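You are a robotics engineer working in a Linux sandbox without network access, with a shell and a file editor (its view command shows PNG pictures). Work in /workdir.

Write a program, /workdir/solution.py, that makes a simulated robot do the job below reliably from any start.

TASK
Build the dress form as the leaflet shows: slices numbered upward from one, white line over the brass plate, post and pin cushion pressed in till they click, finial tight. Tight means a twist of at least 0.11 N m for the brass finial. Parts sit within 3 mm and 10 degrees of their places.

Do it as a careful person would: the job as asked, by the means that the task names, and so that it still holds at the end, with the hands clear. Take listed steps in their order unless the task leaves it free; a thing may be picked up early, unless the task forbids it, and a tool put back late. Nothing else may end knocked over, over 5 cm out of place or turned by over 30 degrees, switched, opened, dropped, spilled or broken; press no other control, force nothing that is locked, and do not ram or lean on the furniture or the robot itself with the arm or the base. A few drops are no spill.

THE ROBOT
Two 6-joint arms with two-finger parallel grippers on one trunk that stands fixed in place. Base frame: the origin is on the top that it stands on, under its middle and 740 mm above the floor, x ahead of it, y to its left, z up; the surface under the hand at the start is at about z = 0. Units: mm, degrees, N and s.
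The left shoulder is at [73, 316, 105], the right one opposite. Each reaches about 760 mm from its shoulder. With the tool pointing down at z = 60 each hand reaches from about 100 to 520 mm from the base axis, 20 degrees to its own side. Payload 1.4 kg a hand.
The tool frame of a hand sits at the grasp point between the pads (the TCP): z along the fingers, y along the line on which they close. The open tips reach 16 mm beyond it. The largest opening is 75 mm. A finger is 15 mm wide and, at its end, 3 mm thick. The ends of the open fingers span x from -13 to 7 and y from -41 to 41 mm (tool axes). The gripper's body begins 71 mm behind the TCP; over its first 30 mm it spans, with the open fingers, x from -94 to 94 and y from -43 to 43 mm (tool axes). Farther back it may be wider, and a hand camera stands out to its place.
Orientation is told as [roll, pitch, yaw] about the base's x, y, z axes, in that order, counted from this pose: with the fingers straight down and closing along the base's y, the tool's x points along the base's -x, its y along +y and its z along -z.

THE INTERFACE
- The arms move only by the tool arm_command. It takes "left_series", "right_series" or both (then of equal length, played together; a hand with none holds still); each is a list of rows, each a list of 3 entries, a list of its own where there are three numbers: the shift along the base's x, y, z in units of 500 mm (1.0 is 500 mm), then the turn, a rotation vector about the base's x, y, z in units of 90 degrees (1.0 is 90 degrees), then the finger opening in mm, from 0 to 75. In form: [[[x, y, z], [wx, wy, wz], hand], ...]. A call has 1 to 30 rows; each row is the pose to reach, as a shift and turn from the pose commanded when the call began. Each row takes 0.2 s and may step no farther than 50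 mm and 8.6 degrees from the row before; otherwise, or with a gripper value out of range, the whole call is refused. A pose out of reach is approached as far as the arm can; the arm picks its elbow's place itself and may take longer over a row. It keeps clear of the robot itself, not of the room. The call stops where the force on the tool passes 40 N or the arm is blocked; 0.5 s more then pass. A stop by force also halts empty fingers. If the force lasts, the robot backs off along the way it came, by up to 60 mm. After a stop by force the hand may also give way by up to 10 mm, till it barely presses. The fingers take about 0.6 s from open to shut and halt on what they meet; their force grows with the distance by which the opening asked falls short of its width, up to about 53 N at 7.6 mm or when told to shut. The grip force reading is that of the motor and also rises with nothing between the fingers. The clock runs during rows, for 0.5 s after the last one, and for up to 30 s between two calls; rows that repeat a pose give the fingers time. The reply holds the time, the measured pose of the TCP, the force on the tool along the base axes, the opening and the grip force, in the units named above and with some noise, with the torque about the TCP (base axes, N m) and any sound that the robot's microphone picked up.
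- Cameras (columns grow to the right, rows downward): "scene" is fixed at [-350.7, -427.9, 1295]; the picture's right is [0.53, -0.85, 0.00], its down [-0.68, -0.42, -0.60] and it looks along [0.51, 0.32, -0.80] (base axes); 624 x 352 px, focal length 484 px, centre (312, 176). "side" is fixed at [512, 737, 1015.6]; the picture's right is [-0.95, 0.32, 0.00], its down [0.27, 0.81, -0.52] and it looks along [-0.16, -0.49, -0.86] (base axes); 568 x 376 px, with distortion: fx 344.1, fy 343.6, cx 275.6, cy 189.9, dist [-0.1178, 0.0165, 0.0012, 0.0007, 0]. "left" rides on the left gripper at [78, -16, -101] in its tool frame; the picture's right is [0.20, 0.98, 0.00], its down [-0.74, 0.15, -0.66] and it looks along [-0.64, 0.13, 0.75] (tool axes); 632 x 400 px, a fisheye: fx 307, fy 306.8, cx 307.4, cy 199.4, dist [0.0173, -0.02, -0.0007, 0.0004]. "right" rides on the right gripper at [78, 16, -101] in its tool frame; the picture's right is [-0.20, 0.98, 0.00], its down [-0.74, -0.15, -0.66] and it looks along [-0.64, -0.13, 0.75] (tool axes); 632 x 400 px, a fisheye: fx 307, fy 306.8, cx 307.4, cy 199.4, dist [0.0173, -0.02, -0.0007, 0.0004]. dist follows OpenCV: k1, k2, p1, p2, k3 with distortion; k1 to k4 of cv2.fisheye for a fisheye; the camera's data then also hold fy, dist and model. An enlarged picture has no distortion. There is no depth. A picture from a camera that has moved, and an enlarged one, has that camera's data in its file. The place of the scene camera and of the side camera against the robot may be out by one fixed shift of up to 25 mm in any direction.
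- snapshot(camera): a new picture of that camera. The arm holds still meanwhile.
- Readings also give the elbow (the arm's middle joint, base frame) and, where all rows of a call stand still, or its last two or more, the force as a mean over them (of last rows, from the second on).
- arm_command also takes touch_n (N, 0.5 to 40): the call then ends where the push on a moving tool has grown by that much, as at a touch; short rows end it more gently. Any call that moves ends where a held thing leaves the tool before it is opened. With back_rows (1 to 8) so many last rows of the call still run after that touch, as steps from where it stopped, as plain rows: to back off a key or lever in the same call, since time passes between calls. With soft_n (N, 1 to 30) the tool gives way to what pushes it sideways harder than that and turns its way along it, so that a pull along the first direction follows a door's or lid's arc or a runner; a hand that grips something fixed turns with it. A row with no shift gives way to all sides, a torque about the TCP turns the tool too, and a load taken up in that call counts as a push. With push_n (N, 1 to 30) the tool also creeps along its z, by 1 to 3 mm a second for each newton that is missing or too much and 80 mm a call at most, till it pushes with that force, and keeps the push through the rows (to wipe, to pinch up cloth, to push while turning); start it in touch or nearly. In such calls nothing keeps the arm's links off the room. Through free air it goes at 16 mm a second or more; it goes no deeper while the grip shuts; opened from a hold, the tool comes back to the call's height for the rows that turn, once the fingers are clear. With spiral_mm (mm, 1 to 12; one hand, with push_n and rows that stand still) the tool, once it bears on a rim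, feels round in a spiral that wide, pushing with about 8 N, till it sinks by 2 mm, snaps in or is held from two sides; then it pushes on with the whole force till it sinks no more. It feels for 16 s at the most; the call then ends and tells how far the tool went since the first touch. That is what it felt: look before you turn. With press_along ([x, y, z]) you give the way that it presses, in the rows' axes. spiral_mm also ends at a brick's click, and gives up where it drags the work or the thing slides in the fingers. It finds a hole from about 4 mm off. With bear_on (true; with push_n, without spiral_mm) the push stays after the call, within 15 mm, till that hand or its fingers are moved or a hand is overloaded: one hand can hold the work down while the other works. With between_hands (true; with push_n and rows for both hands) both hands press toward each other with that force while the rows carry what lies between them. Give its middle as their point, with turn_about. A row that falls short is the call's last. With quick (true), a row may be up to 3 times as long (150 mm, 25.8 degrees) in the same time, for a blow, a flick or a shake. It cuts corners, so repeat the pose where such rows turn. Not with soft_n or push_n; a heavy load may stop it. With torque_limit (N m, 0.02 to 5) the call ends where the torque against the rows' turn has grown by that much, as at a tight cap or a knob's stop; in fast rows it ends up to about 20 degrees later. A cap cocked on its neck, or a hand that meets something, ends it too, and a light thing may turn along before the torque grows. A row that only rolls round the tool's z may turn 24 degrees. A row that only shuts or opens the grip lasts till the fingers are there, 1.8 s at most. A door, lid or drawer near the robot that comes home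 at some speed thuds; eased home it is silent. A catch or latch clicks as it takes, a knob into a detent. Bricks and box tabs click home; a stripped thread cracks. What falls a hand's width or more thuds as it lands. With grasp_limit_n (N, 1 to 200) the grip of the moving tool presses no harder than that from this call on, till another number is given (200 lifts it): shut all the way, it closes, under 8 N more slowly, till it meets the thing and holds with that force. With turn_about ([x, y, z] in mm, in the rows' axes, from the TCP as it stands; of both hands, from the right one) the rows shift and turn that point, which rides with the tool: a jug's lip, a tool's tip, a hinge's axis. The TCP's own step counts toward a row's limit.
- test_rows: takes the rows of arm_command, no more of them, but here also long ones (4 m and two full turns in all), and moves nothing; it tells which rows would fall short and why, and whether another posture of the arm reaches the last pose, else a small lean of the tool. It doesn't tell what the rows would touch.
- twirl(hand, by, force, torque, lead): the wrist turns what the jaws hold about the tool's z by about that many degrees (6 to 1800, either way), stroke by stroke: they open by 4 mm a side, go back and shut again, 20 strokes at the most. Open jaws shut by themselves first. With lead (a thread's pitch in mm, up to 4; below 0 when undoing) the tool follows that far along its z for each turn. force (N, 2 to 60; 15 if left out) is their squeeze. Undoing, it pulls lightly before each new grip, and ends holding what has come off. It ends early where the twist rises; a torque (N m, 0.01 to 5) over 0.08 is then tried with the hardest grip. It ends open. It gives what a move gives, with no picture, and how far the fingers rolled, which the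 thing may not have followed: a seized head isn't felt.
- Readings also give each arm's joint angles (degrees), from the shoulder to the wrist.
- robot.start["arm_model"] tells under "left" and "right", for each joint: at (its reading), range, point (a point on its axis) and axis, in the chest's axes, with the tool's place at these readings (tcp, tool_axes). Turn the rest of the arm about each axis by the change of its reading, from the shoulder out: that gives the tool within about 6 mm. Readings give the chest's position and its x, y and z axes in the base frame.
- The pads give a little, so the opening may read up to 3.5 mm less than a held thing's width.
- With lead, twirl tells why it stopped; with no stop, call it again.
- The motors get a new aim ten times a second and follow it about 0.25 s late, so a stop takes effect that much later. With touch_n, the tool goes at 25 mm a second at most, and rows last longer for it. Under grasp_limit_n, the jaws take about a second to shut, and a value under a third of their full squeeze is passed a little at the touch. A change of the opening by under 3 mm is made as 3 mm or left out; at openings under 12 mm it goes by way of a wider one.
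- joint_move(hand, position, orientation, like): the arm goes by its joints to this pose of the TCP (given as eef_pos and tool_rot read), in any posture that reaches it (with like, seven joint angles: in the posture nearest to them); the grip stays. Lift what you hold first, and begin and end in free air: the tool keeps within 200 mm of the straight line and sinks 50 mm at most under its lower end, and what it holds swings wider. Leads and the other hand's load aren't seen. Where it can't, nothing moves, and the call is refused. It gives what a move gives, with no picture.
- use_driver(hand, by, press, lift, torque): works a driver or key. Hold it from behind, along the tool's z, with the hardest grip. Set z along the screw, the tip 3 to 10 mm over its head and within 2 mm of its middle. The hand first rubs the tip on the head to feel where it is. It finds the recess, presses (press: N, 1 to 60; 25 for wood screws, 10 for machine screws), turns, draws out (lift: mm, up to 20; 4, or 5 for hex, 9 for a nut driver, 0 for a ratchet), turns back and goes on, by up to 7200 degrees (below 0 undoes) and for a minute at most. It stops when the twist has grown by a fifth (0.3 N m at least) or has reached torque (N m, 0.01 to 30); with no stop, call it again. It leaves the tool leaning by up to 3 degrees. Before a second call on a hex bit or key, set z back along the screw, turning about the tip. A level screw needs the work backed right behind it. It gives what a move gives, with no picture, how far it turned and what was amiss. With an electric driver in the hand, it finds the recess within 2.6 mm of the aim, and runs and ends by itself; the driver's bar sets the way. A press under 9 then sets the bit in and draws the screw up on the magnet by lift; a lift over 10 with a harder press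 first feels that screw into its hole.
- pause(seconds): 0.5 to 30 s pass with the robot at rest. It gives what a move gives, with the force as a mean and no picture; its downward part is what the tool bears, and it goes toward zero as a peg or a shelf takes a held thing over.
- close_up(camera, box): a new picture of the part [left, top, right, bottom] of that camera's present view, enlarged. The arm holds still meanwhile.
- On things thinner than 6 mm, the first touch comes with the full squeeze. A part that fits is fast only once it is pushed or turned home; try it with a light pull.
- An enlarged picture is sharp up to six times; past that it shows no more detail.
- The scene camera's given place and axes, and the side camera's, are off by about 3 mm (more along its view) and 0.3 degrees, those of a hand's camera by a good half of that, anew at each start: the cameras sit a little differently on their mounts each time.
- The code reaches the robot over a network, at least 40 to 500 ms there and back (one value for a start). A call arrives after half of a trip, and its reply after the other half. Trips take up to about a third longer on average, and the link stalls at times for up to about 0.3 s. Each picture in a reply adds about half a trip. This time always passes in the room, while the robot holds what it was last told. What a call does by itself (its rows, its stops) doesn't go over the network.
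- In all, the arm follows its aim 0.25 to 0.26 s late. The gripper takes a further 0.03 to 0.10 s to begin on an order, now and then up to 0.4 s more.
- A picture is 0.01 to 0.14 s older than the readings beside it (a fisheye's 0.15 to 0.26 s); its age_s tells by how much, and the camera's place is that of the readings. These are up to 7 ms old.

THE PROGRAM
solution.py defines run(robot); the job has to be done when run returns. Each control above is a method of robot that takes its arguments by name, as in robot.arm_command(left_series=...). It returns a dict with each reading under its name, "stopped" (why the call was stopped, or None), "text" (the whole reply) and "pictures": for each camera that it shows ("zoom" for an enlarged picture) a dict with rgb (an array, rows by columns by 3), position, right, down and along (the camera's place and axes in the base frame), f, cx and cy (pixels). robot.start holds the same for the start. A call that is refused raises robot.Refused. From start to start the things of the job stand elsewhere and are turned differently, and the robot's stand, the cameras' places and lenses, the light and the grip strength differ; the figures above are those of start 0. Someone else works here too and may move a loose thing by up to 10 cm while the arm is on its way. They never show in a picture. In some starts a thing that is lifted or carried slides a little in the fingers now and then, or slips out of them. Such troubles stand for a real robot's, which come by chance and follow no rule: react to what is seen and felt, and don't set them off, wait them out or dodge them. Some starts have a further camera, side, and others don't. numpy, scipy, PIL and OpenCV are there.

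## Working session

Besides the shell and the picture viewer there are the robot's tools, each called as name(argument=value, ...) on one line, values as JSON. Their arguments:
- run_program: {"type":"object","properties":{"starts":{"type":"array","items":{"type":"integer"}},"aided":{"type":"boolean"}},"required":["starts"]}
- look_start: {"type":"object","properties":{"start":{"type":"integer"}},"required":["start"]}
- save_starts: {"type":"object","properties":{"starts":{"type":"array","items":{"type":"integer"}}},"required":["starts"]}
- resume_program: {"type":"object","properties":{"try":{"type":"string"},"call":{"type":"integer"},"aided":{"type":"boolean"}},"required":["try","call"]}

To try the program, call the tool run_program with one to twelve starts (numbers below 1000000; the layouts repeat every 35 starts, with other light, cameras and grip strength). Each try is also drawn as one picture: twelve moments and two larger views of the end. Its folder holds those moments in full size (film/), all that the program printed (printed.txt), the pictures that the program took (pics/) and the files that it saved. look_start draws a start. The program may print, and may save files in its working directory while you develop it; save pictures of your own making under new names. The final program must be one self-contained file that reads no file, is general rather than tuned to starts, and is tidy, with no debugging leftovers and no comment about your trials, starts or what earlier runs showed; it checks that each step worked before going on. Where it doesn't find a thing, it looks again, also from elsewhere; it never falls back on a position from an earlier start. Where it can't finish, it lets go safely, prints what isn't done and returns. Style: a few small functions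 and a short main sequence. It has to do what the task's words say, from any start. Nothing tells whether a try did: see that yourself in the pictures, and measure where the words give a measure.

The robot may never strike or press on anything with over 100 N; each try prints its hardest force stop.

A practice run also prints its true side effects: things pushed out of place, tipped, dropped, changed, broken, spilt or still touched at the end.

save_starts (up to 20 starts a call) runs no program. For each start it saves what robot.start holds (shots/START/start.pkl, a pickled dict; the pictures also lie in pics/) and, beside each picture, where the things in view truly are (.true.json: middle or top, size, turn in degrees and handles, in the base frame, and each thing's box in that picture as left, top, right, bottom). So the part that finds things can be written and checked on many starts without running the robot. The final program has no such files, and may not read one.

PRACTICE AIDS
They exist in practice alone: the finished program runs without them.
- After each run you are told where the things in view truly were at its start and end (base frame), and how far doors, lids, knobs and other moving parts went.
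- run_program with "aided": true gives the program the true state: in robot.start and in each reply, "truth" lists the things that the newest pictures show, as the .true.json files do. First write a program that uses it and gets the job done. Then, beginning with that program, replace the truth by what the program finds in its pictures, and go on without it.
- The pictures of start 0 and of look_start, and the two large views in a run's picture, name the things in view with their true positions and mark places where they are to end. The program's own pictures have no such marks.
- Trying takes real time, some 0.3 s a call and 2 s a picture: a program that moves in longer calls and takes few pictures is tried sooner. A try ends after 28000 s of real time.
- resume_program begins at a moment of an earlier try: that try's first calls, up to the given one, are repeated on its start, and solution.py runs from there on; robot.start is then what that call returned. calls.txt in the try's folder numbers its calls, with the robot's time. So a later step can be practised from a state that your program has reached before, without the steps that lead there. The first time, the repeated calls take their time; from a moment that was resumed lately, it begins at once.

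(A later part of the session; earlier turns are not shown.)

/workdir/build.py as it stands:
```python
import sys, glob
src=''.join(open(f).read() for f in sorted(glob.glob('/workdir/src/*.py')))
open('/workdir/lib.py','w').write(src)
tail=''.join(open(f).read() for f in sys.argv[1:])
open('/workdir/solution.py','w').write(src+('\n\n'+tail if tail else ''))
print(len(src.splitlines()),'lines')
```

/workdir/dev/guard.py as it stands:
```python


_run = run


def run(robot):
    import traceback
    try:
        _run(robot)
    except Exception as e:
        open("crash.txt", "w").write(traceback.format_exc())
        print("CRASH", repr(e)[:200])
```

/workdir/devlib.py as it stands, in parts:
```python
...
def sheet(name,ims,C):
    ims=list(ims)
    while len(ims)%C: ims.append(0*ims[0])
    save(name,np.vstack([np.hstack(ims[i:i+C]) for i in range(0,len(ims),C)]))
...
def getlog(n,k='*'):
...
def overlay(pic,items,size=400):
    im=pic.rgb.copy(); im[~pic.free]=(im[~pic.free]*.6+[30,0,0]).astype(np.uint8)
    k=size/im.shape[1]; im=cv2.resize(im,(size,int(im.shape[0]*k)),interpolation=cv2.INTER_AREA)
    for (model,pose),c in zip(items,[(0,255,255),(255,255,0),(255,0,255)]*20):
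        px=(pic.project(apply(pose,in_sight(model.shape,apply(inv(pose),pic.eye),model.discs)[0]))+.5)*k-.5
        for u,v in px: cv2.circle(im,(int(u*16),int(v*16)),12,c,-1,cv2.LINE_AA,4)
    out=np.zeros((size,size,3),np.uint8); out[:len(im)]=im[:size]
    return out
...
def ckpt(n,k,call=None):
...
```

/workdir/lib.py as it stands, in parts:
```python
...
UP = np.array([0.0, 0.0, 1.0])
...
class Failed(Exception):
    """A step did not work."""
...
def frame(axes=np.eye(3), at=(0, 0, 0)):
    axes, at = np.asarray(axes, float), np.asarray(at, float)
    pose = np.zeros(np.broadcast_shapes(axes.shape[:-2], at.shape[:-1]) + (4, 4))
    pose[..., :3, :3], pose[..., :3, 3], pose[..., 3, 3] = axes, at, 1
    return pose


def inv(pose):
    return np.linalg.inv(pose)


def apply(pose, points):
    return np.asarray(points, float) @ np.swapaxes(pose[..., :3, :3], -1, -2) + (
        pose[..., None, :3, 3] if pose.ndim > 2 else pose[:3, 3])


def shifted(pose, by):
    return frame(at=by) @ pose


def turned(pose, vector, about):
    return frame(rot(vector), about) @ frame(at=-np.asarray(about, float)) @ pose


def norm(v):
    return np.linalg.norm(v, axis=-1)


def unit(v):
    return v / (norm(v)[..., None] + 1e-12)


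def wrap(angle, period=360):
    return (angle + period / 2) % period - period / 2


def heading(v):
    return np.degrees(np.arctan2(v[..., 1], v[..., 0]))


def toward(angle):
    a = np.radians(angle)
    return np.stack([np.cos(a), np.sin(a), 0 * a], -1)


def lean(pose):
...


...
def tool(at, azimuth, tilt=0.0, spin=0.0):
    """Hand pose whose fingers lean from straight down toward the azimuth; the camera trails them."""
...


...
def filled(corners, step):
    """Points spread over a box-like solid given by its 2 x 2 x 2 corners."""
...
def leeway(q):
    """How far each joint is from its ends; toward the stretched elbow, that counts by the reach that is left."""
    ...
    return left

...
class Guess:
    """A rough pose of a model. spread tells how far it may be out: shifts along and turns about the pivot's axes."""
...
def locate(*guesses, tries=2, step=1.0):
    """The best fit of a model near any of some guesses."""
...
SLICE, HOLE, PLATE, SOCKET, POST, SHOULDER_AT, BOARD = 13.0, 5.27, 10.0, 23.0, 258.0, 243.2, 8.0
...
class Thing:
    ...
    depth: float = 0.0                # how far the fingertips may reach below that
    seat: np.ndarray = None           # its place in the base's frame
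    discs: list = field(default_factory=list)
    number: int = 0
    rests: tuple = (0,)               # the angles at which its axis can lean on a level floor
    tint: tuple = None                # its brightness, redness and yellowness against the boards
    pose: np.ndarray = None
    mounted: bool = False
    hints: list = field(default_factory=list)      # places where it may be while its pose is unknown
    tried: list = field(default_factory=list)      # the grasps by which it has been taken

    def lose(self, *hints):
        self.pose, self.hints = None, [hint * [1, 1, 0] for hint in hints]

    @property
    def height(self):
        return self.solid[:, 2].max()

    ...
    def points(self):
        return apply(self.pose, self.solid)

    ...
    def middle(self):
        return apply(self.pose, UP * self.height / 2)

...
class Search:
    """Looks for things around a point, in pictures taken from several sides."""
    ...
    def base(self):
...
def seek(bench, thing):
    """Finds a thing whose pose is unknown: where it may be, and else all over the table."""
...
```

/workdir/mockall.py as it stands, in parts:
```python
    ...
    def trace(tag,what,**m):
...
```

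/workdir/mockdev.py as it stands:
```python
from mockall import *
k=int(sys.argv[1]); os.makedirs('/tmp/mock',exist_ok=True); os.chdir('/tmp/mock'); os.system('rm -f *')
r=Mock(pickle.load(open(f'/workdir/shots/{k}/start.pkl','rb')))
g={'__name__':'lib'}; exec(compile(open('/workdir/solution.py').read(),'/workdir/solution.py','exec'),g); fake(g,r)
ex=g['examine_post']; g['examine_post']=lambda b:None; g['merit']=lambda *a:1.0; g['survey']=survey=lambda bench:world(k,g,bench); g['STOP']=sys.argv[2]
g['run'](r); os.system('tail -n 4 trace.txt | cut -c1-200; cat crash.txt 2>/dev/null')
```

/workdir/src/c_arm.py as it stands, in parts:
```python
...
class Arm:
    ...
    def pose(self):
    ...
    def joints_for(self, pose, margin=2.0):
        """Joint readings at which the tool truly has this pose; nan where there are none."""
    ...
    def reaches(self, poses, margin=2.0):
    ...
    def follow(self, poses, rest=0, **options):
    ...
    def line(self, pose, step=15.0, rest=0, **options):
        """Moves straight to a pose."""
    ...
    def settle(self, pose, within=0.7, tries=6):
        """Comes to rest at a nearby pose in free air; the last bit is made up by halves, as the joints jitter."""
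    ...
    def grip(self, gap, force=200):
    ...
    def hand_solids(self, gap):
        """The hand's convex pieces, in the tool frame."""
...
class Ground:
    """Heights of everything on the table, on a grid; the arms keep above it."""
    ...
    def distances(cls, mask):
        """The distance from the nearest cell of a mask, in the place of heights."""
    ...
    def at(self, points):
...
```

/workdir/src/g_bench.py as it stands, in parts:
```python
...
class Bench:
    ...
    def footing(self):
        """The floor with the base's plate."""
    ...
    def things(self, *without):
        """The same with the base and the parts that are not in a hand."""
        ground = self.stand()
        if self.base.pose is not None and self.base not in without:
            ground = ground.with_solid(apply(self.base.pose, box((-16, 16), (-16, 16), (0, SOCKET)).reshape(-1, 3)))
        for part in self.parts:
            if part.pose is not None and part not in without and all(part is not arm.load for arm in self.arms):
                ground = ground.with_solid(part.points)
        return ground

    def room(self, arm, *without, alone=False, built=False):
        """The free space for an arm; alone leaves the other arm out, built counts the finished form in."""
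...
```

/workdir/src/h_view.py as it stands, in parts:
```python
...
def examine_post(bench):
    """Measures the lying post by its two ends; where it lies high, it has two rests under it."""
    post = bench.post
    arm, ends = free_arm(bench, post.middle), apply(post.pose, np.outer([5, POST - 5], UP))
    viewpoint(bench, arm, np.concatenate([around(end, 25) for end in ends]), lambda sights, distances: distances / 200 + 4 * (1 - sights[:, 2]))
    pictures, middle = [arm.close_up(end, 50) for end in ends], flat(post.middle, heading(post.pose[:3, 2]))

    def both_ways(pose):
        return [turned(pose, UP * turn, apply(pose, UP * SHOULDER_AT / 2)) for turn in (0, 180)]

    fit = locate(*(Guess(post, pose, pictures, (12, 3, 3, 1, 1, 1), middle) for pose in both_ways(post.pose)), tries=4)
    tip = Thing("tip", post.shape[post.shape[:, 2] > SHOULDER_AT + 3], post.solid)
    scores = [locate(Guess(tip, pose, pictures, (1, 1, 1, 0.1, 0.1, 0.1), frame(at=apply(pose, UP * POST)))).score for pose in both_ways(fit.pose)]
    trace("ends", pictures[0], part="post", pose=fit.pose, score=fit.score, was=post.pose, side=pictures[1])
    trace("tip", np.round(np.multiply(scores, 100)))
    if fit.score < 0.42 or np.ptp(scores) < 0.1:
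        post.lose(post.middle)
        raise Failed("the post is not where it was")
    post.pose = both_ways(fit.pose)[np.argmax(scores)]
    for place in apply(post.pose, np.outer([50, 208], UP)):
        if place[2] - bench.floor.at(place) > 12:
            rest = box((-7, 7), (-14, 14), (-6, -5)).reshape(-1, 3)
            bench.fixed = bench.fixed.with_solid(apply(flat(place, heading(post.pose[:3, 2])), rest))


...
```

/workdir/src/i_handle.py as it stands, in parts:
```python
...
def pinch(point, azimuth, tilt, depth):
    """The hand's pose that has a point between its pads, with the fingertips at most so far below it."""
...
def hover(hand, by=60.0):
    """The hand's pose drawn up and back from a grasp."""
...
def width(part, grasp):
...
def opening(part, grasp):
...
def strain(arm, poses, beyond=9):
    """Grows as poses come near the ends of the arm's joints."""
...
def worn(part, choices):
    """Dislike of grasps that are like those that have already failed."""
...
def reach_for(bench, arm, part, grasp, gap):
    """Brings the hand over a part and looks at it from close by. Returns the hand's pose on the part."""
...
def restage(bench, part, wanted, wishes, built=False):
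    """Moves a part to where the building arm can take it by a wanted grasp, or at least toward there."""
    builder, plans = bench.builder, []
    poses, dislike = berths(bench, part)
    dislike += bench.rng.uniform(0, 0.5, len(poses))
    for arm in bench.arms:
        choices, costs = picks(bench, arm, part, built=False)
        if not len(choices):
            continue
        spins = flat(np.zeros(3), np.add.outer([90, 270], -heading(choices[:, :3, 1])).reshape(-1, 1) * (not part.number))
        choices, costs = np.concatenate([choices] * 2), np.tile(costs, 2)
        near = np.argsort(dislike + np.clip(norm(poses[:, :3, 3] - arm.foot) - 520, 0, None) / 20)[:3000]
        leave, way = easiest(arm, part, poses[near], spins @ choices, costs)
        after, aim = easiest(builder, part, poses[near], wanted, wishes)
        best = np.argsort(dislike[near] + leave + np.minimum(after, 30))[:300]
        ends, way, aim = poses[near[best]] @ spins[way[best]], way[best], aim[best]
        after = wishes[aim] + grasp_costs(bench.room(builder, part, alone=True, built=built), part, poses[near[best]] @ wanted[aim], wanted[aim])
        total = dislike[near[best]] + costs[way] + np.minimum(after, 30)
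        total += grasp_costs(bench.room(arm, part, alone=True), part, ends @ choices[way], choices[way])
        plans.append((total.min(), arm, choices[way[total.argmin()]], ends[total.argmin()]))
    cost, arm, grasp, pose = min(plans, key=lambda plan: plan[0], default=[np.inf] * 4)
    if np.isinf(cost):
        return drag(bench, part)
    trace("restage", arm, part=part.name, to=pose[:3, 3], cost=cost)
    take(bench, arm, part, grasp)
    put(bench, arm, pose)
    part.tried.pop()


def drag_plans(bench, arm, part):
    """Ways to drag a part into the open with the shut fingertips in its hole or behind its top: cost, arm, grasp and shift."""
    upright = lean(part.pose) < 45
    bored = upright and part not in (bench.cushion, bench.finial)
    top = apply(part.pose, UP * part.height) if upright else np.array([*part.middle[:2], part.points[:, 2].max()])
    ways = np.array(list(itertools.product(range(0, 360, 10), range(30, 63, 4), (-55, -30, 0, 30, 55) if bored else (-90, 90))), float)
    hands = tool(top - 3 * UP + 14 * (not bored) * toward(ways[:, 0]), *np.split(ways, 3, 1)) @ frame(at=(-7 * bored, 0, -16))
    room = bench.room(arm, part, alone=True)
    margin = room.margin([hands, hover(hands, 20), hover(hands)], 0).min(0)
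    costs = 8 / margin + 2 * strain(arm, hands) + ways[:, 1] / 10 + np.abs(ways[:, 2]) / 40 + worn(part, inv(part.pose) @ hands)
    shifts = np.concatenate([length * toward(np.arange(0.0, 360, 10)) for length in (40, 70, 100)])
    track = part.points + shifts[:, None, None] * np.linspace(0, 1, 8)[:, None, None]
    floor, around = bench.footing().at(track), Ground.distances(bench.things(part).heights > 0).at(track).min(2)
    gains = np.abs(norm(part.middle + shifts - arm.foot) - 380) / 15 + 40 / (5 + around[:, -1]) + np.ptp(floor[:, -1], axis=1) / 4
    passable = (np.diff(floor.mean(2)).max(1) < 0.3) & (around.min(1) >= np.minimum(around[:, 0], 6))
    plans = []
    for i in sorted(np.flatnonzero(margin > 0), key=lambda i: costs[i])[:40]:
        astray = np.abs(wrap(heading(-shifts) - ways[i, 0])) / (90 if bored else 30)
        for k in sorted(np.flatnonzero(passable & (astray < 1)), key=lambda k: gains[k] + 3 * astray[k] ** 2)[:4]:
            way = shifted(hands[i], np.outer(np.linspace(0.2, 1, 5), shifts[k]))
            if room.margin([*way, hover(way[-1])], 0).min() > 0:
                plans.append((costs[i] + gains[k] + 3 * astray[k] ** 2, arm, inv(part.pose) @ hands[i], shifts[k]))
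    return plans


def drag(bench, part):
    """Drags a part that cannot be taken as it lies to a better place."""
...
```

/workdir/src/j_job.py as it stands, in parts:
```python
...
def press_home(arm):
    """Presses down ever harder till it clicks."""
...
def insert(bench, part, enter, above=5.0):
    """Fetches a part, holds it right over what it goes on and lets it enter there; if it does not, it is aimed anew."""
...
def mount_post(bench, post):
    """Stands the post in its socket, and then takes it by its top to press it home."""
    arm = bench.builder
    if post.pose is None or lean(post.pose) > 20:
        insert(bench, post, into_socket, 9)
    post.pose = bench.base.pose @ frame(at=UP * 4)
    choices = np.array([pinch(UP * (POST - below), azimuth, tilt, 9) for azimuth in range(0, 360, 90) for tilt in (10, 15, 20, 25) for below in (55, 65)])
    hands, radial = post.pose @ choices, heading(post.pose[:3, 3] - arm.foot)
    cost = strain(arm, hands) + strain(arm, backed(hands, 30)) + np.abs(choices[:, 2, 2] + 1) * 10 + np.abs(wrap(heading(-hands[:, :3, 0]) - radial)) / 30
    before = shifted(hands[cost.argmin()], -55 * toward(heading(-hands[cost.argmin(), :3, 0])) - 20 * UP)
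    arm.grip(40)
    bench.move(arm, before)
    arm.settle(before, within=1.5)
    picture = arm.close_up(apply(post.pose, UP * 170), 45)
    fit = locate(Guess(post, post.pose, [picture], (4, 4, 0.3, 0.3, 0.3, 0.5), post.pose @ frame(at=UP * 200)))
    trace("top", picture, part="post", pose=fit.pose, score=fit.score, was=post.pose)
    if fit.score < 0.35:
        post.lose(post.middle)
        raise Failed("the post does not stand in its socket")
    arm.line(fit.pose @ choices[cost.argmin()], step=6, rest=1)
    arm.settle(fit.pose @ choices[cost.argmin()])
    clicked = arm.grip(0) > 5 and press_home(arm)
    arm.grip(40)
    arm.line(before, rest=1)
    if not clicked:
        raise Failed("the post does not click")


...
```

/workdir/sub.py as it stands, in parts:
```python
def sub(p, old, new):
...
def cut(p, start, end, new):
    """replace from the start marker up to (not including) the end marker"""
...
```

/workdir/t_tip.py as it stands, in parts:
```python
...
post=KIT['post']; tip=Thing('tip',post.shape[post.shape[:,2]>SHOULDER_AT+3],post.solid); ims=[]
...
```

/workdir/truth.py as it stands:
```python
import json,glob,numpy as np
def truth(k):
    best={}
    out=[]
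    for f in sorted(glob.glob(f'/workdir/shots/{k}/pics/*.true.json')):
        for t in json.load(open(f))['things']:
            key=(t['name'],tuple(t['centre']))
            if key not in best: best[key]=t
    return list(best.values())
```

```bash
cd /workdir && export OMP_NUM_THREADS=1 OPENBLAS_NUM_THREADS=1 && cat > t_x.py <<'E'
from devlib import *
L=getlog(32,2); b=ckpt(32,2); b.base.pose=None; ims=[]
for i0 in (48,56):
    pics=[L[i][1] for i in range(i0,i0+4)]; pt=L[i0][2]['at']
    s=Search(b,pics,pt,150,.42); fs=s.base(); print([(round(v,2),p[:3,3].round()) for v,_,p in fs])
    ims+=[overlay(p,[(b.base,max(fs,key=lambda f:f[0])[2])],320) for p in pics]
sheet('a',ims,4)
E
python3 t_x.py; cat src/h_table.py | sed -n '1,115p'
```

```text
[(-1.0, array([177., 428.,  10.])), (-1.0, array([175., 344.,  10.])), (-1.0, array([146., 309.,  10.])), (0.1, array([221., 278.,  10.])), (-1.0, array([175., 296.,  10.])), (0.09, array([252., 267.,  10.])), (0.13, array([291., 129.,  10.])), (-1.0, array([232.,  71.,  10.]))]
[(0.1, array([407., 260.,  10.])), (0.1, array([480., 216.,  10.])), (-1.0, array([384., 365.,  10.])), (0.08, array([441., 306.,  10.])), (0.08, array([445., 380.,  10.])), (0.11, array([516., 336.,  10.])), (0.11, array([476., 189.,  10.])), (0.14, array([434., 118.,  10.]))]


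# ---------------------------------------------------------------- mapping the table

def tones(colours):
    """Brightness, redness and yellowness of logarithmic colours."""
    red, green, blue = np.moveaxis(colours, -1, 0)
    return np.stack([0.6 * green, red - green, green - blue], -1)


def overhead(pictures, places):
    """Tones at places: the median of the pictures that see them best; nan where none does."""
    layers, merits = [], []
    for picture in pictures:
        pixels, away = picture.project(places), picture.eye - places
        layers.append(picture.colours(pixels, picture.smoothed(1)))
        merits.append((picture.shows(pixels) * away[..., 2] / norm(away) ** 2).astype(np.float32))
    best = np.argsort(merits, 0)[-5:]
    hidden = np.take_along_axis(np.array(merits), best, 0) <= 0
    layers = np.ma.array(np.take_along_axis(np.array(layers), best[..., None], 0), mask=np.stack([hidden] * 3, -1))
    return tones(np.ma.median(layers, 0).filled(np.nan))


def inside(points, xs, ys):
    return (points[..., 0] > xs[0]) & (points[..., 0] < xs[1]) & (points[..., 1] > ys[0]) & (points[..., 1] < ys[1])


def pattern_places(images, places, pattern, turns, count, allowed=True):
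    """Level poses at which a pattern of weighted rectangles (weight, xs, ys) answers images of places best."""
    cell = norm(places[0][1, 0] - places[0][0, 0])
    reach = int(max(np.hypot(np.abs(xs).max(), np.abs(ys).max()) for _, xs, ys in pattern) / cell)
    grid = np.moveaxis(np.indices((2 * reach + 1,) * 2) - reach, 0, -1) * cell
    masks = [[weight * inside(grid @ rot(UP * turn)[:2, :2], xs, ys) for weight, xs, ys in pattern] for turn in turns]
    kernels = [sum(mask / np.count_nonzero(mask) for mask in group) for group in masks]
    images = [np.nan_to_num(image, nan=np.nanmedian(image)).astype(np.float32) for image in images]
    answers = np.array([cv2.filter2D(image, -1, kernel) * allowed for image in images for kernel in kernels])
    best, (layer, turn) = answers.max(0), np.divmod(answers.argmax(0), len(turns))
    peaks = sorted(map(tuple, np.argwhere((best == ndimage.maximum_filter(best, reach)) & (best > 0))), key=lambda peak: -best[peak])
    return [flat(places[layer[peak]][peak], turns[turn[peak]]) for peak in peaks[:count]]


def best_views(pictures, point, count):
    away = np.array([picture.eye for picture in pictures]) - point
    merit = [picture.shows(picture.project(point)) for picture in pictures] * away[:, 2] / norm(away) ** 2
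    return [pictures[i] for i in np.argsort(-merit)[:count] if merit[i] > 0]


def find_boards(pictures):
    """Poses of the two boards; they are redder than what is around them."""
    places = np.dstack([Ground.PLACES, np.full(Ground.SHAPE, BOARD)])[::2, ::2]
    board, (x, y) = tray(), BOARD_SIZE / 2
    pattern = [(1, (-x, x), (-y, y)), (-1, (-x - 30, x + 30), (-y - 30, y + 30))]
    fits = []
    for pose in pattern_places([overhead(pictures, places)[..., 1].clip(-0.15, 0.2)], [places], pattern, range(-44, 46, 2), 4):
        views = best_views(pictures, pose[:3, 3], 12)
        fit = locate(Guess(board, shifted(pose, -BOARD * UP), views, (3, 3, 6, 1, 1, 1)), step=2.5)
        fits.append(locate(Guess(board, fit.pose, views, (2, 2, 2, 1, 1, 1))))
    fits = sorted(fits, key=lambda fit: -fit.score)
    trace("boards", [round(fit.score, 2) for fit in fits])
    if len(fits) < 2 or fits[1].score < 0.3:
        raise Failed("the boards are not seen")
    return np.array([fit.pose for fit in fits[:2]])


def level(bench, pictures, points):
    """Moves the frame so that a nearly level plane through some points comes to z = 0. Returns that move."""
    x, y, z = np.linalg.lstsq(points * [1, 1, 0] + UP, points[:, 2], rcond=None)[0]
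    move = frame(rot(np.degrees([-y, x, 0]))) @ frame(at=-z * UP)
    for arm in bench.arms:
        arm.stand = move @ arm.stand
    for thing in [*pictures, *(thing for thing in [bench.base, *bench.parts] if thing.pose is not None)]:
        thing.pose = move @ thing.pose
    return move


def leaflet_heights(pictures, points):
    """Heights of the leaflet: the leaning plane with most of the high landmarks, as wide as it is bright."""
    high = points[points[:, 2] > 50]
    if len(high) < 20:
        raise Failed("the leaflet is not seen")
    triples = high[np.random.default_rng(0).integers(len(high), size=(300, 3))]
    normals = unit(np.cross(triples[:, 1] - triples[:, 0], triples[:, 2] - triples[:, 0]))
    near = np.abs(high @ normals.T - np.sum(normals * triples[:, 0], 1)) < 4 * norm(normals) - 1e-3
    sheet = high[near[:, near.sum(0).argmax()]]
    centre, normal = sheet.mean(0), np.linalg.svd(sheet - sheet.mean(0), full_matrices=False)[2][2]
    across = unit(np.cross(normal, UP))
    upward, steps = np.cross(across, normal), np.mean(np.percentile(sheet @ across, [1, 99])) + np.arange(-45, 46 + LEAFLET) - LEAFLET / 2
    strip = centre + (steps - centre @ across)[:, None, None] * across + (np.arange(10, 50, 3) - centre[2])[:, None] * upward / upward[2]
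    rises = np.nan_to_num(ndimage.gaussian_filter1d(overhead(pictures, strip)[..., 0], 2, 0, 1)).mean(1)
    middle = steps[np.argmax(rises[:-LEAFLET] - rises[LEAFLET:])] + LEAFLET / 2
    trace("leaflet", np.round([len(sheet), middle - steps.mean(), np.max(rises[:-LEAFLET] - rises[LEAFLET:]) * 100]))
    heights = centre @ normal / normal[2] - Ground.PLACES @ normal[:2] / normal[2]
    return np.clip(heights, 0, 275) * (np.abs(Ground.PLACES @ across[:2] - middle) < LEAFLET / 2 + 2)


def map_table(bench, pictures, points):
    """Levels the frame on the table and maps the boards, the leaflet, the cloths and the walls."""
    boards = find_boards(pictures)
    move = level(bench, pictures, apply(boards, tray().solid[::2]).reshape(-1, 3))
    boards, bench.floor = [flat(pose[:3, 3] * [1, 1, 0], heading(pose[:3, 0])) for pose in move @ boards], Ground()
    for pose in boards:
        bench.floor = bench.floor.with_solid(apply(pose, tray().solid))
    image, wood = overhead(pictures, bench.floor.surface[::2, ::2]).repeat(2, 0).repeat(2, 1), bench.floor.heights > 0
    bench.centre, bench.wood = np.mean(boards, 0)[:3, 3], np.nanmedian(image[wood], 0)
    mat = np.nanmedian(image[(bench.floor.grown(60).heights > 0) & ~wood, 1])
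    redness = (image[..., 1] - mat) / (bench.wood[1] - mat)
    regions, _ = ndimage.label(Ground(redness < 0.25).opened(16).heights + bench.floor.grown(130).heights)
    local = apply(inv(boards[0]), bench.floor.surface)
    (_, right), (back, left) = np.percentile(local[regions == regions[wood][0], :2], [0.02, 99.98], 0)
    feet = apply(inv(boards[0]), [arm.foot for arm in bench.arms])[:, 1]
    walls = ~inside(local, (-np.inf, back - 12), (min(right + 12, feet.min() - 115), max(left - 12, feet.max() + 115)))
    cloths = Ground((redness > 0.5) & (bench.floor.grown(12).heights == 0)).opened(36).grown(10).heights
    leaflet = Ground(leaflet_heights(pictures, apply(move, points)))
    bench.sheet = leaflet.surface[(leaflet.heights > 25) & (leaflet.heights < 275)][::13]
    bench.fixed = Ground(np.max([900 * walls, 45 * cloths, leaflet.heights], 0))
```

View /workdir/v/a.png

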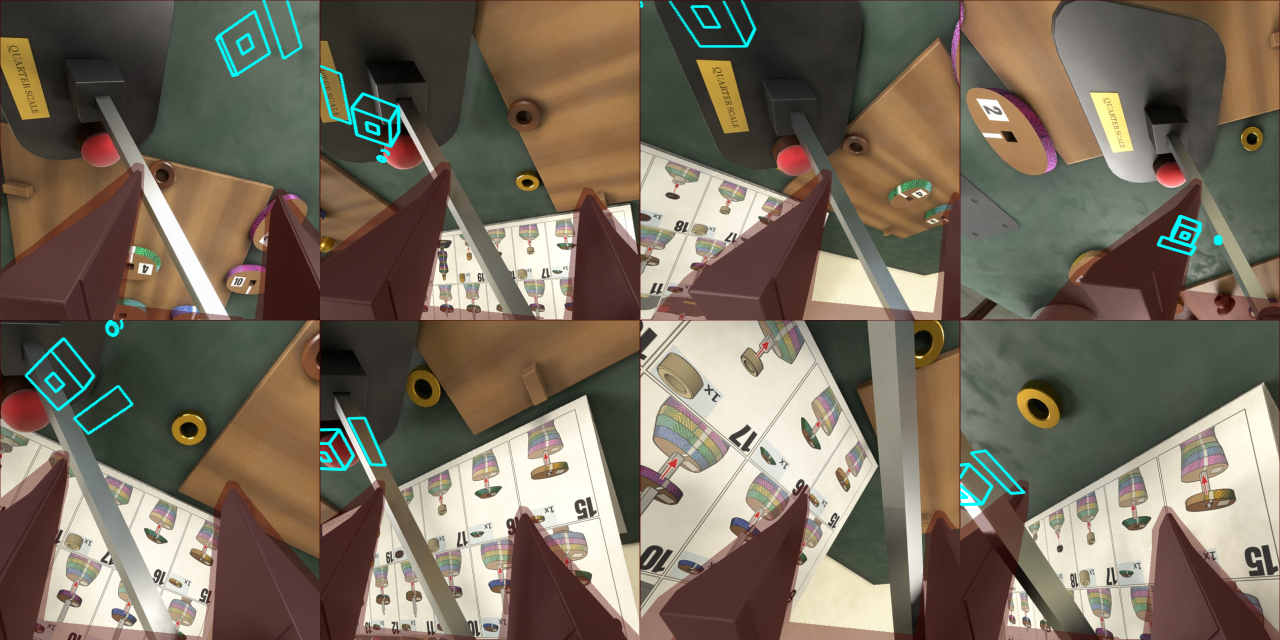

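```bash
cd /workdir && export OMP_NUM_THREADS=1 OPENBLAS_NUM_THREADS=1 && cat sub.py && cat > /tmp/e.py <<'E'
import sys; sys.path.insert(0,'/workdir')
from sub import *
sub('f_', '''    hints: list = field(default_factory=list)      # places where it may be while its pose is unknown
''','''    former: np.ndarray = None         # while its pose is unknown: its last one, which the arms still avoid
    hints: list = field(default_factory=list)      # and places where it may be
''')
sub('f_', '''        self.pose, self.hints = None, [hint * [1, 1, 0] for hint in hints]
''','''        self.former, self.pose, self.hints = self.last_pose, None, [hint * [1, 1, 0] for hint in hints]

    @property
    def last_pose(self):
        return self.former if self.pose is None else self.pose
''')
sub('f_', "return apply(self.pose, self.solid)", "return apply(self.last_pose, self.solid)")
sub('f_', "return apply(self.pose, UP * self.height / 2)", "return apply(self.last_pose, UP * self.height / 2)")
sub('g_', "if part.pose is not None and part not in without", "if part.last_pose is not None and part not in without")
sub('j_', "(4, 4, 0.3, 0.3, 0.3, 0.5), post.pose @ frame(at=UP * 200)))", "(5, 5, 0.3, 1.5, 1.5, 1), post.pose @ frame(at=UP * 200)), tries=4)")
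sub('j_', '''    clicked = arm.grip(0) > 5 and press_home(arm)
''','''    holding = arm.grip(0) > 5
    arm.line(hands[cost.argmin()], step=2, rest=1)
    clicked = holding and press_home(arm)
''')
cut('h_v', "    def both_ways(pose):", "    for place in apply(post.pose, np.outer([50, 208], UP)):", '''    both_ways = [turned(post.pose, UP * turn, apply(post.pose, UP * SHOULDER_AT / 2)) for turn in (0, 180)]
    fits = [locate(Guess(post, pose, pictures, (12, 3, 3, 1, 1, 1), middle)) for pose in both_ways]
    tip = Thing("tip", post.shape[post.shape[:, 2] > SHOULDER_AT + 3], post.solid)
    scores = [locate(Guess(tip, fit.pose, pictures, (1, 1, 1, 0.1, 0.1, 0.1), frame(at=apply(fit.pose, UP * POST)))).score for fit in fits]
    fit = fits[np.argmax(scores)]
    trace("ends", pictures[0], part="post", pose=fit.pose, score=fit.score, was=post.pose, side=pictures[1])
    trace("tip", np.round(np.multiply(scores, 100)))
    if fit.score < 0.42 or np.ptp(scores) < 0.1:
        post.lose(post.middle)
        raise Failed("the post is not where it was")
    post.pose = fit.pose
''')
E
python3 /tmp/e.py; sed -n '/^def examine_post/,/^def tour/p' src/h_view.py; cat t_tip.py
```

```text
def sub(p, old, new):
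    p=p if '/' in p or p.endswith('.py') else [f for f in __import__('glob').glob('/workdir/src/*.py') if f.split('/')[-1].startswith(p)][0]
    s=open(p).read(); assert s.count(old)==1,(p,old,s.count(old)); open(p,'w').write(s.replace(old,new))
def cut(p, start, end, new):
    """replace from the start marker up to (not including) the end marker"""
    p=[f for f in __import__('glob').glob('/workdir/src/*.py') if f.split('/')[-1].startswith(p)][0]
    s=open(p).read(); assert s.count(start)==1,(p,start,s.count(start)); i=s.index(start); j=s.index(end,i+1) if end else len(s)
    open(p,'w').write(s[:i]+new+s[j:])
def examine_post(bench):
    """Measures the lying post by its two ends; where it lies high, it has two rests under it."""
    post = bench.post
    arm, ends = free_arm(bench, post.middle), apply(post.pose, np.outer([5, POST - 5], UP))
    viewpoint(bench, arm, np.concatenate([around(end, 25) for end in ends]), lambda sights, distances: distances / 200 + 4 * (1 - sights[:, 2]))
    pictures, middle = [arm.close_up(end, 50) for end in ends], flat(post.middle, heading(post.pose[:3, 2]))

    both_ways = [turned(post.pose, UP * turn, apply(post.pose, UP * SHOULDER_AT / 2)) for turn in (0, 180)]
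    fits = [locate(Guess(post, pose, pictures, (12, 3, 3, 1, 1, 1), middle)) for pose in both_ways]
    tip = Thing("tip", post.shape[post.shape[:, 2] > SHOULDER_AT + 3], post.solid)
    scores = [locate(Guess(tip, fit.pose, pictures, (1, 1, 1, 0.1, 0.1, 0.1), frame(at=apply(fit.pose, UP * POST)))).score for fit in fits]
    fit = fits[np.argmax(scores)]
    trace("ends", pictures[0], part="post", pose=fit.pose, score=fit.score, was=post.pose, side=pictures[1])
    trace("tip", np.round(np.multiply(scores, 100)))
    if fit.score < 0.42 or np.ptp(scores) < 0.1:
        post.lose(post.middle)
        raise Failed("the post is not where it was")
    post.pose = fit.pose
    for place in apply(post.pose, np.outer([50, 208], UP)):
        if place[2] - bench.floor.at(place) > 12:
            rest = box((-7, 7), (-14, 14), (-6, -5)).reshape(-1, 3)
            bench.fixed = bench.fixed.with_solid(apply(flat(place, heading(post.pose[:3, 2])), rest))


def tour(bench, views, middle=None):
from devlib import *
import sys
post=KIT['post']; tip=Thing('tip',post.shape[post.shape[:,2]>SHOULDER_AT+3],post.solid); ims=[]
for a in sys.argv[1:]:
  n,k=a.split(':')
  for i,(t,p,m) in enumerate(getlog(int(n),k)):
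    if t!='ends': continue
    pics=[p,m['side']]; was=m['was']; c=apply(was,UP*122.5); mid=flat(c,heading(was[:3,2]))
    fit=locate(*(Guess(post,turned(was,UP*turn,c),pics,(12,3,3,1,1,1),mid) for turn in (0,180)),tries=4)
    poses=[turned(fit.pose,UP*turn,apply(fit.pose,UP*122.5)) for turn in (0,180)]
    poses.sort(key=lambda P:P[1,2])
    fs=[locate(Guess(tip,P,pics,(1,1,1,.1,.1,.1),frame(at=apply(P,UP*POST)))) for P in poses]
    print(a,i,round(fit.score,2),fit.pose[:3,3].round(),'tip(-y,+y)',[round(f.score,2) for f in fs])
    for f in fs: ims.append(draw(tip,f.pose,min(pics,key=lambda q:norm(q.project(apply(f.pose,UP*POST))-316)),160,14))
sheet('a',ims,8)
```

```bash
cd /workdir && export OMP_NUM_THREADS=1 OPENBLAS_NUM_THREADS=1 && cat > /tmp/e.py <<'E'
import sys; sys.path.insert(0,'/workdir')
from sub import *
sub('h_v', "heading(post.pose[:3, 2]))\n\n    both_ways", "heading(post.pose[:3, 2]))\n    both_ways")
cut('i_', "def drag_plans(bench, arm, part):", None, '''def hooks(part):
    """Poses of the shut fingertips in the hole of an upright part, and their costs."""
    azimuth, tilt, spin = np.array(list(itertools.product(range(0, 360, 10), range(30, 63, 4), (-55, -30, 0, 30, 55))), float).T[..., None]
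    hands = tool(apply(part.pose, UP * part.height) - 3 * UP, azimuth, tilt, spin) @ frame(at=(-7, 0, -16))
    return hands, (tilt / 10 + np.abs(spin) / 40).ravel()


def nips(part):
    """Pinches that reach far, as the hand is rolled to keep its camera off the table, and their costs."""
    ways, foot = list(itertools.product(range(0, 360, 6), range(40, 73, 4), range(-28, 29, 7))), [*part.middle[:2], part.points[:, 2].min()]
    points = [foot + UP * (7 + part.solid[:, 0].max() * abs(np.sin(np.radians(roll)))) for _, _, roll in ways]
    hands = [turned(pinch(point, azimuth, tilt, 7), roll * toward(azimuth), point) for point, (azimuth, tilt, roll) in zip(points, ways)]
    return np.array(hands), np.array([tilt / 20 + (roll / 10) ** 2 for _, tilt, roll in ways])


def haul_plans(bench, arm, part, hooked):
    """Ways to bring a part into the open, dragged by its hole or carried just over the table: cost, arm, grasp and shift."""
    (hands, costs), room = (hooks if hooked else nips)(part), bench.room(arm, part, alone=True)
    choices = inv(part.pose) @ hands
    gap, lift = (0, 0) if hooked else (opening(part, choices) - 6, 15)
    margin = room.margin([hands, hover(hands, 20), hover(hands)], gap).min(0)
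    costs += 8 / margin + 2 * strain(arm, hands) + worn(part, choices)
    shifts = np.concatenate([length * toward(np.arange(0.0, 360, 10)) for length in (40, 70, 100, 140)])
    track = part.points + shifts[:, None, None] * np.linspace(0, 1, 12)[:, None, None]
    floor, around = bench.footing().at(track), Ground.distances(bench.things(part).heights > 0).at(track).min(2)
    gains = np.abs(norm(part.middle + shifts - arm.foot) - 380) / 15 + 40 / (5 + around[:, -1]) + np.ptp(floor[:, -1], axis=1) / 4
    passable = (np.diff(floor.mean(2)).max(1) < 0.3 + lift) & (around.min(1) >= np.minimum(around[:, 0], 6))
    shifts[:, 2], plans = np.minimum(floor[:, -1].max(1) - floor[:, 0].max(1), lift), []
    for i in sorted(np.flatnonzero(margin > 0), key=lambda i: costs[i])[:40]:
        astray = hooked * np.abs(wrap(heading(-shifts) - heading(hands[i, :3, 2]))) / 90
        for k in sorted(np.flatnonzero(passable & (astray < 1)), key=lambda k: gains[k] + 3 * astray[k] ** 2)[:6]:
            way = shifted(hands[i], np.outer(np.linspace(0, 1, 8), shifts[k]))
            if room.margin([*shifted(way, lift * UP), way[-1], hover(way[-1])], gap).min() > 0:
                plans.append((costs[i] + gains[k] + 3 * astray[k] ** 2, arm, choices[i], shifts[k]))
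    return plans


def haul(bench, part):
    """Brings a part that cannot be grasped well as it lies to a better place."""
    hooked = lean(part.pose) < 45 and part not in (bench.cushion, bench.finial)
    plans = [plan for arm in bench.arms for plan in haul_plans(bench, arm, part, hooked)]
    if not plans:
        raise Failed(f"no way to grasp the {part.name}")
    cost, arm, grasp, shift = min(plans, key=lambda plan: plan[0])
    trace("restage", arm, part=part.name + " dragged", to=shift, cost=cost, tilt=lean(part.pose @ grasp @ np.diag([1, -1, -1, 1])), askew=100 * (part.pose @ grasp)[2, 1])
    gap, lift = (0, -6) if hooked else (opening(part, grasp) - 4, 18)
    hand = reach_for(bench, arm, part, grasp, gap)
    arm.settle(shifted(hand, 12 * UP), within=1)
    arm.line(hand, step=4, rest=1)
    arm.grip(0, 15)
    trace("hooked", arm, off=(arm.pose - hand)[:3, 3])
    for by in (lift * UP, shift + lift * UP, shift + 2 * UP):
        arm.line(shifted(hand, by), step=5, rest=1)
    trace("dragged", arm, off=(arm.pose - hand)[:3, 3])
    arm.grip(gap)
    arm.follow([shifted(hand, shift + 15 * UP), hover(shifted(hand, shift))], rest=1)
    part.lose(part.middle + shift * 0.7)
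    seek(bench, part)
''')
sub('i_', "return drag(bench, part)", "return haul(bench, part)")
E
python3 /tmp/e.py; python3 build.py dev/trace.py dev/full.py dev/guard.py; cat > t_x.py <<'E'
from devlib import *
import time
b=ckpt(32,16,127); a=b.arms[0]; p=b.cushion
print(p.middle, norm(p.middle-a.foot))
for part,hook in ((p,False),(b.parts[-2],True)):
    t=time.time(); plans=sorted(haul_plans(b,a,part,hook),key=lambda q:q[0]); print(len(plans),time.time()-t)
    for c,_,g,s in plans[:5]:
        h=part.pose@g; print(round(c,1),s.round(),'tilt',round(lean(h@np.diag([1,-1,-1,1]))),'askew',round(np.degrees(np.arcsin(h[2,1]))),'az',round(heading(h[:3,2])),leeway(a.joints_for(h)).round())
H,c=nips(p); room=b.room(a,p,alone=True); ok=np.isfinite(a.joints_for(H)[:,0]); m=room.margin([H,hover(H,20),hover(H)],44)
print(ok.sum(),(m>0).sum(1),(m.min(0)>0).sum())
E
python3 t_x.py
```

```text
2471 lines
[476.56 875.46  14.  ] 710.5427137436741
0 1.1985142230987549
221 1.9319236278533936
18.7 [-132.  -48.    0.] tilt 50 askew 0 az 50 [ 71.  60.   9.  69.  76. 105.]
19.0 [-132.  -48.    0.] tilt 50 askew 0 az 40 [69. 56.  5. 62. 67. 97.]
19.0 [-132.  -48.    0.] tilt 50 askew 23 az 40 [71. 62. 11. 69. 69. 68.]
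19.0 [-132.  -48.    0.] tilt 46 askew 0 az 60 [ 73.  57.   5.  62.  86. 113.]
19.1 [-132.  -48.    0.] tilt 50 askew 23 az 50 [73. 64. 13. 74. 78. 77.]
344 [  0  32 318] 0
```

```bash
cd /workdir && export OMP_NUM_THREADS=1 OPENBLAS_NUM_THREADS=1 && cat > t_x.py <<'E'
from devlib import *
b=ckpt(32,16,127); a=b.arms[0]; p=b.cushion
G=Ground(np.maximum(b.things(p).heights,b.footing().heights))
names=['f']*10+['palm','motor','cam','stalk']
for roll in range(-50,51,10):
    best=None
    for az in range(20,100,4):
        for tilt in range(44,85,2):
            pt=p.pose[:3,3]+UP*(7+18*abs(np.sin(np.radians(roll))))
            h=turned(pinch(pt,az,tilt,7),roll*toward(az),pt)
            if not a.reaches(h,0): continue
            cl=[(lambda P:(P[:,2]-G.at(P)).min())(apply(h,filled(s,5))) for s in a.hand_solids(42)]
            v=min(min(cl[:10])+2,*cl[10:])
            if best is None or v>best[0]: best=(round(v,1),az,tilt,names[int(np.argmin(cl))],np.round([min(cl[:10]),*cl[10:]]),leeway(a.joints_for(h,0)).round())
    print(roll,best)
E
python3 t_x.py
```

```text
-50 (np.float64(-0.9), 96, 46, 'f', array([-3., 10., 33.,  1., 12.]), array([84., 56., 11., 82., 83., 57.]))
-40 (np.float64(-1.0), 96, 46, 'f', array([-3., 19., 54., -0., 10.]), array([86., 52.,  5., 79., 77., 63.]))
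-30 (np.float64(-0.8), 64, 54, 'f', array([-3., 19., 54.,  3., 11.]), array([82., 44.,  0., 72., 78., 90.]))
-20 (np.float64(-2.2), 76, 54, 'f', array([-2., 27., 63., -2.,  6.]), array([87., 44.,  0., 67., 78., 89.]))
-10 (np.float64(-18.4), 76, 58, 'cam', array([ -2.,  19.,  63., -18., -10.]), array([89., 44.,  0., 69., 70., 96.]))
0 (np.float64(-23.4), 60, 58, 'cam', array([ -7.,  15.,  66., -23., -16.]), array([ 88.,  44.,   0.,  70.,  79., 114.]))
10 (np.float64(-21.5), 56, 58, 'cam', array([-12.,  14.,  63., -21., -15.]), array([ 90.,  43.,   0.,  70.,  76., 113.]))
20 (np.float64(-23.1), 52, 58, 'cam', array([-15.,   7.,  49., -23., -15.]), array([ 91.,  45.,   1.,  75.,  73., 102.]))
30 (np.float64(-18.2), 32, 50, 'cam', array([ -7.,  24.,  60., -18., -10.]), array([90., 44.,  0., 67., 82., 84.]))
40 (np.float64(-8.0), 24, 44, 'f', array([-9., 21., 52., -8.,  0.]), array([91., 46.,  1., 71., 78., 73.]))
50 (np.float64(-12.4), 20, 44, 'f', array([-14.,  10.,  39., -12.,  -4.]), array([92., 53.,  8., 87., 77., 63.]))
```

```bash
cd /workdir && export OMP_NUM_THREADS=1 OPENBLAS_NUM_THREADS=1 && cat > /tmp/e.py <<'E'
import sys; sys.path.insert(0,'/workdir')
from sub import *
cut('i_', "def hooks(part):", "def haul_plans", '''def hooks(part, radial):
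    """Poses of the shut fingertips in the hole of an upright part, and their costs."""
    azimuth, tilt, spin = np.array(list(itertools.product(radial + np.arange(-90, 91, 10), range(30, 63, 4), (-55, -30, 0, 30, 55)))).T[..., None]
    hands = tool(apply(part.pose, UP * part.height) - 3 * UP, azimuth, tilt, spin) @ frame(at=(-7, 0, -16))
    return hands, (tilt / 10 + np.abs(spin) / 40).ravel()


def nips(part, radial):
    """Pinches that reach far, as the hand is rolled to keep its camera off the table, and their costs."""
    hands, costs, bottom = [], [], np.array([*part.middle[:2], part.points[:, 2].min()])
    for azimuth, tilt, roll in itertools.product(radial + np.arange(-60, 61, 5), range(40, 67, 2), range(-30, 31, 6)):
        point = bottom + UP * (8 + part.solid[:, 0].max() * abs(np.sin(np.radians(roll))))
        hands.append(turned(pinch(point, azimuth, tilt, 7), roll * toward(azimuth), point))
        costs.append(tilt / 20 + (roll / 10) ** 2)
    return np.array(hands), np.array(costs)


''')
sub('i_', "(hooks if hooked else nips)(part), bench", "(hooks if hooked else nips)(part, heading(part.middle - arm.foot)), bench")
sub('i_', "gap, lift = (0, 0) if hooked else (opening(part, choices) - 6, 15)", "gap, lift = (0, 0) if hooked else (np.median(width(part, choices)) + 5, 15)")
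sub('i_', "hover(hands)], gap).min(0)", "hover(hands)], gap, -0.6).min(0)")
sub('i_', "2 * strain(arm, hands) + worn(part, choices)", "2 * strain(arm, hands, 2) + worn(part, choices)")
sub('i_', "hover(way[-1])], gap).min()", "hover(way[-1])], gap, -0.9).min()")
sub('i_', "(opening(part, grasp) - 4, 18)", "(width(part, grasp) + 6, 18)")
sub('i_', "for by in (lift * UP, shift + lift * UP, shift + 2 * UP):", "for by in (lift * UP + 8 * unit(shift) * (not hooked), shift + lift * UP, shift + 2 * UP):")
sub('i_', "np.outer(np.linspace(0, 1, 8), shifts[k]))\n            if room", "np.outer(np.linspace(0.2, 1, 7), shifts[k]))\n            if room")
E
python3 /tmp/e.py; python3 build.py dev/trace.py dev/full.py dev/guard.py; cat > t_x.py <<'E'
from devlib import *
import time
b=ckpt(32,16,127); a=b.arms[0]; p=b.cushion
for part,hook in ((p,False),):
    t=time.time(); plans=sorted(haul_plans(b,a,part,hook),key=lambda q:q[0]); print(len(plans),time.time()-t)
    for c,_,g,s in plans[::6][:8]:
        h=part.pose@g; print(round(c,1),s.round(),'tilt',round(lean(h@np.diag([1,-1,-1,1]))),'askew',round(np.degrees(np.arcsin(h[2,1]))),'az',round(heading(h[:3,2])),leeway(a.joints_for(h,-1)).round(1),width(p,g))
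H,c=nips(p,54); room=b.room(a,p,alone=True); ok=np.isfinite(a.joints_for(H)[:,0]); m=room.margin([H,hover(H,20),hover(H)],44,-.6)
print(ok.sum(),(m>0).sum(1),(m.min(0)>0).sum())
E
python3 t_x.py
```

```text
2473 lines
10 2.1732707023620605
32.2 [-35. -61.   8.] tilt 56 askew -24 az 56 [85.2 42.2 -0.6 64.3 84.4 87.6] 39.81978791207632
36.2 [-100.    0.    0.] tilt 58 askew -30 az 48 [82.9 44.1  0.2 69.3 82.3 86.8] 40.02383854005796
511 [ 25 195 977] 25
```

```bash
cd /workdir && export OMP_NUM_THREADS=1 OPENBLAS_NUM_THREADS=1; (timeout 500 python3 mockdev.py 0 collar 2>&1 | tail -3 | cut -c1-200) & (timeout 550 python3 mockall.py 16 2>&1 | tail -8 | cut -c1-200); wait
```

```text
down left t=0.0 [325.4 131.5 180.7] F[ 0.1 -1.   0. ] gap 30.0 depth=103.8 want=103.0 off=[-0.9  0. ] stopped=None
#26 seat collar score 0.90 at [331.3 129.1  31.9] lean 0 moved [0. 0. 0.] [ 0.  0. -0.]
== checkpoint call 135 t=0.0 cpu=28 before after mount collar
16 calls 638 t145 restaged: ['s3', 'pin cushion dragged', 'pin cushion', 'post', 's1', 's4', 's5', 's7', 's9', 's10'] costly: [('slice 11', np.float64(7.3))] ['The dress form is built.']
```

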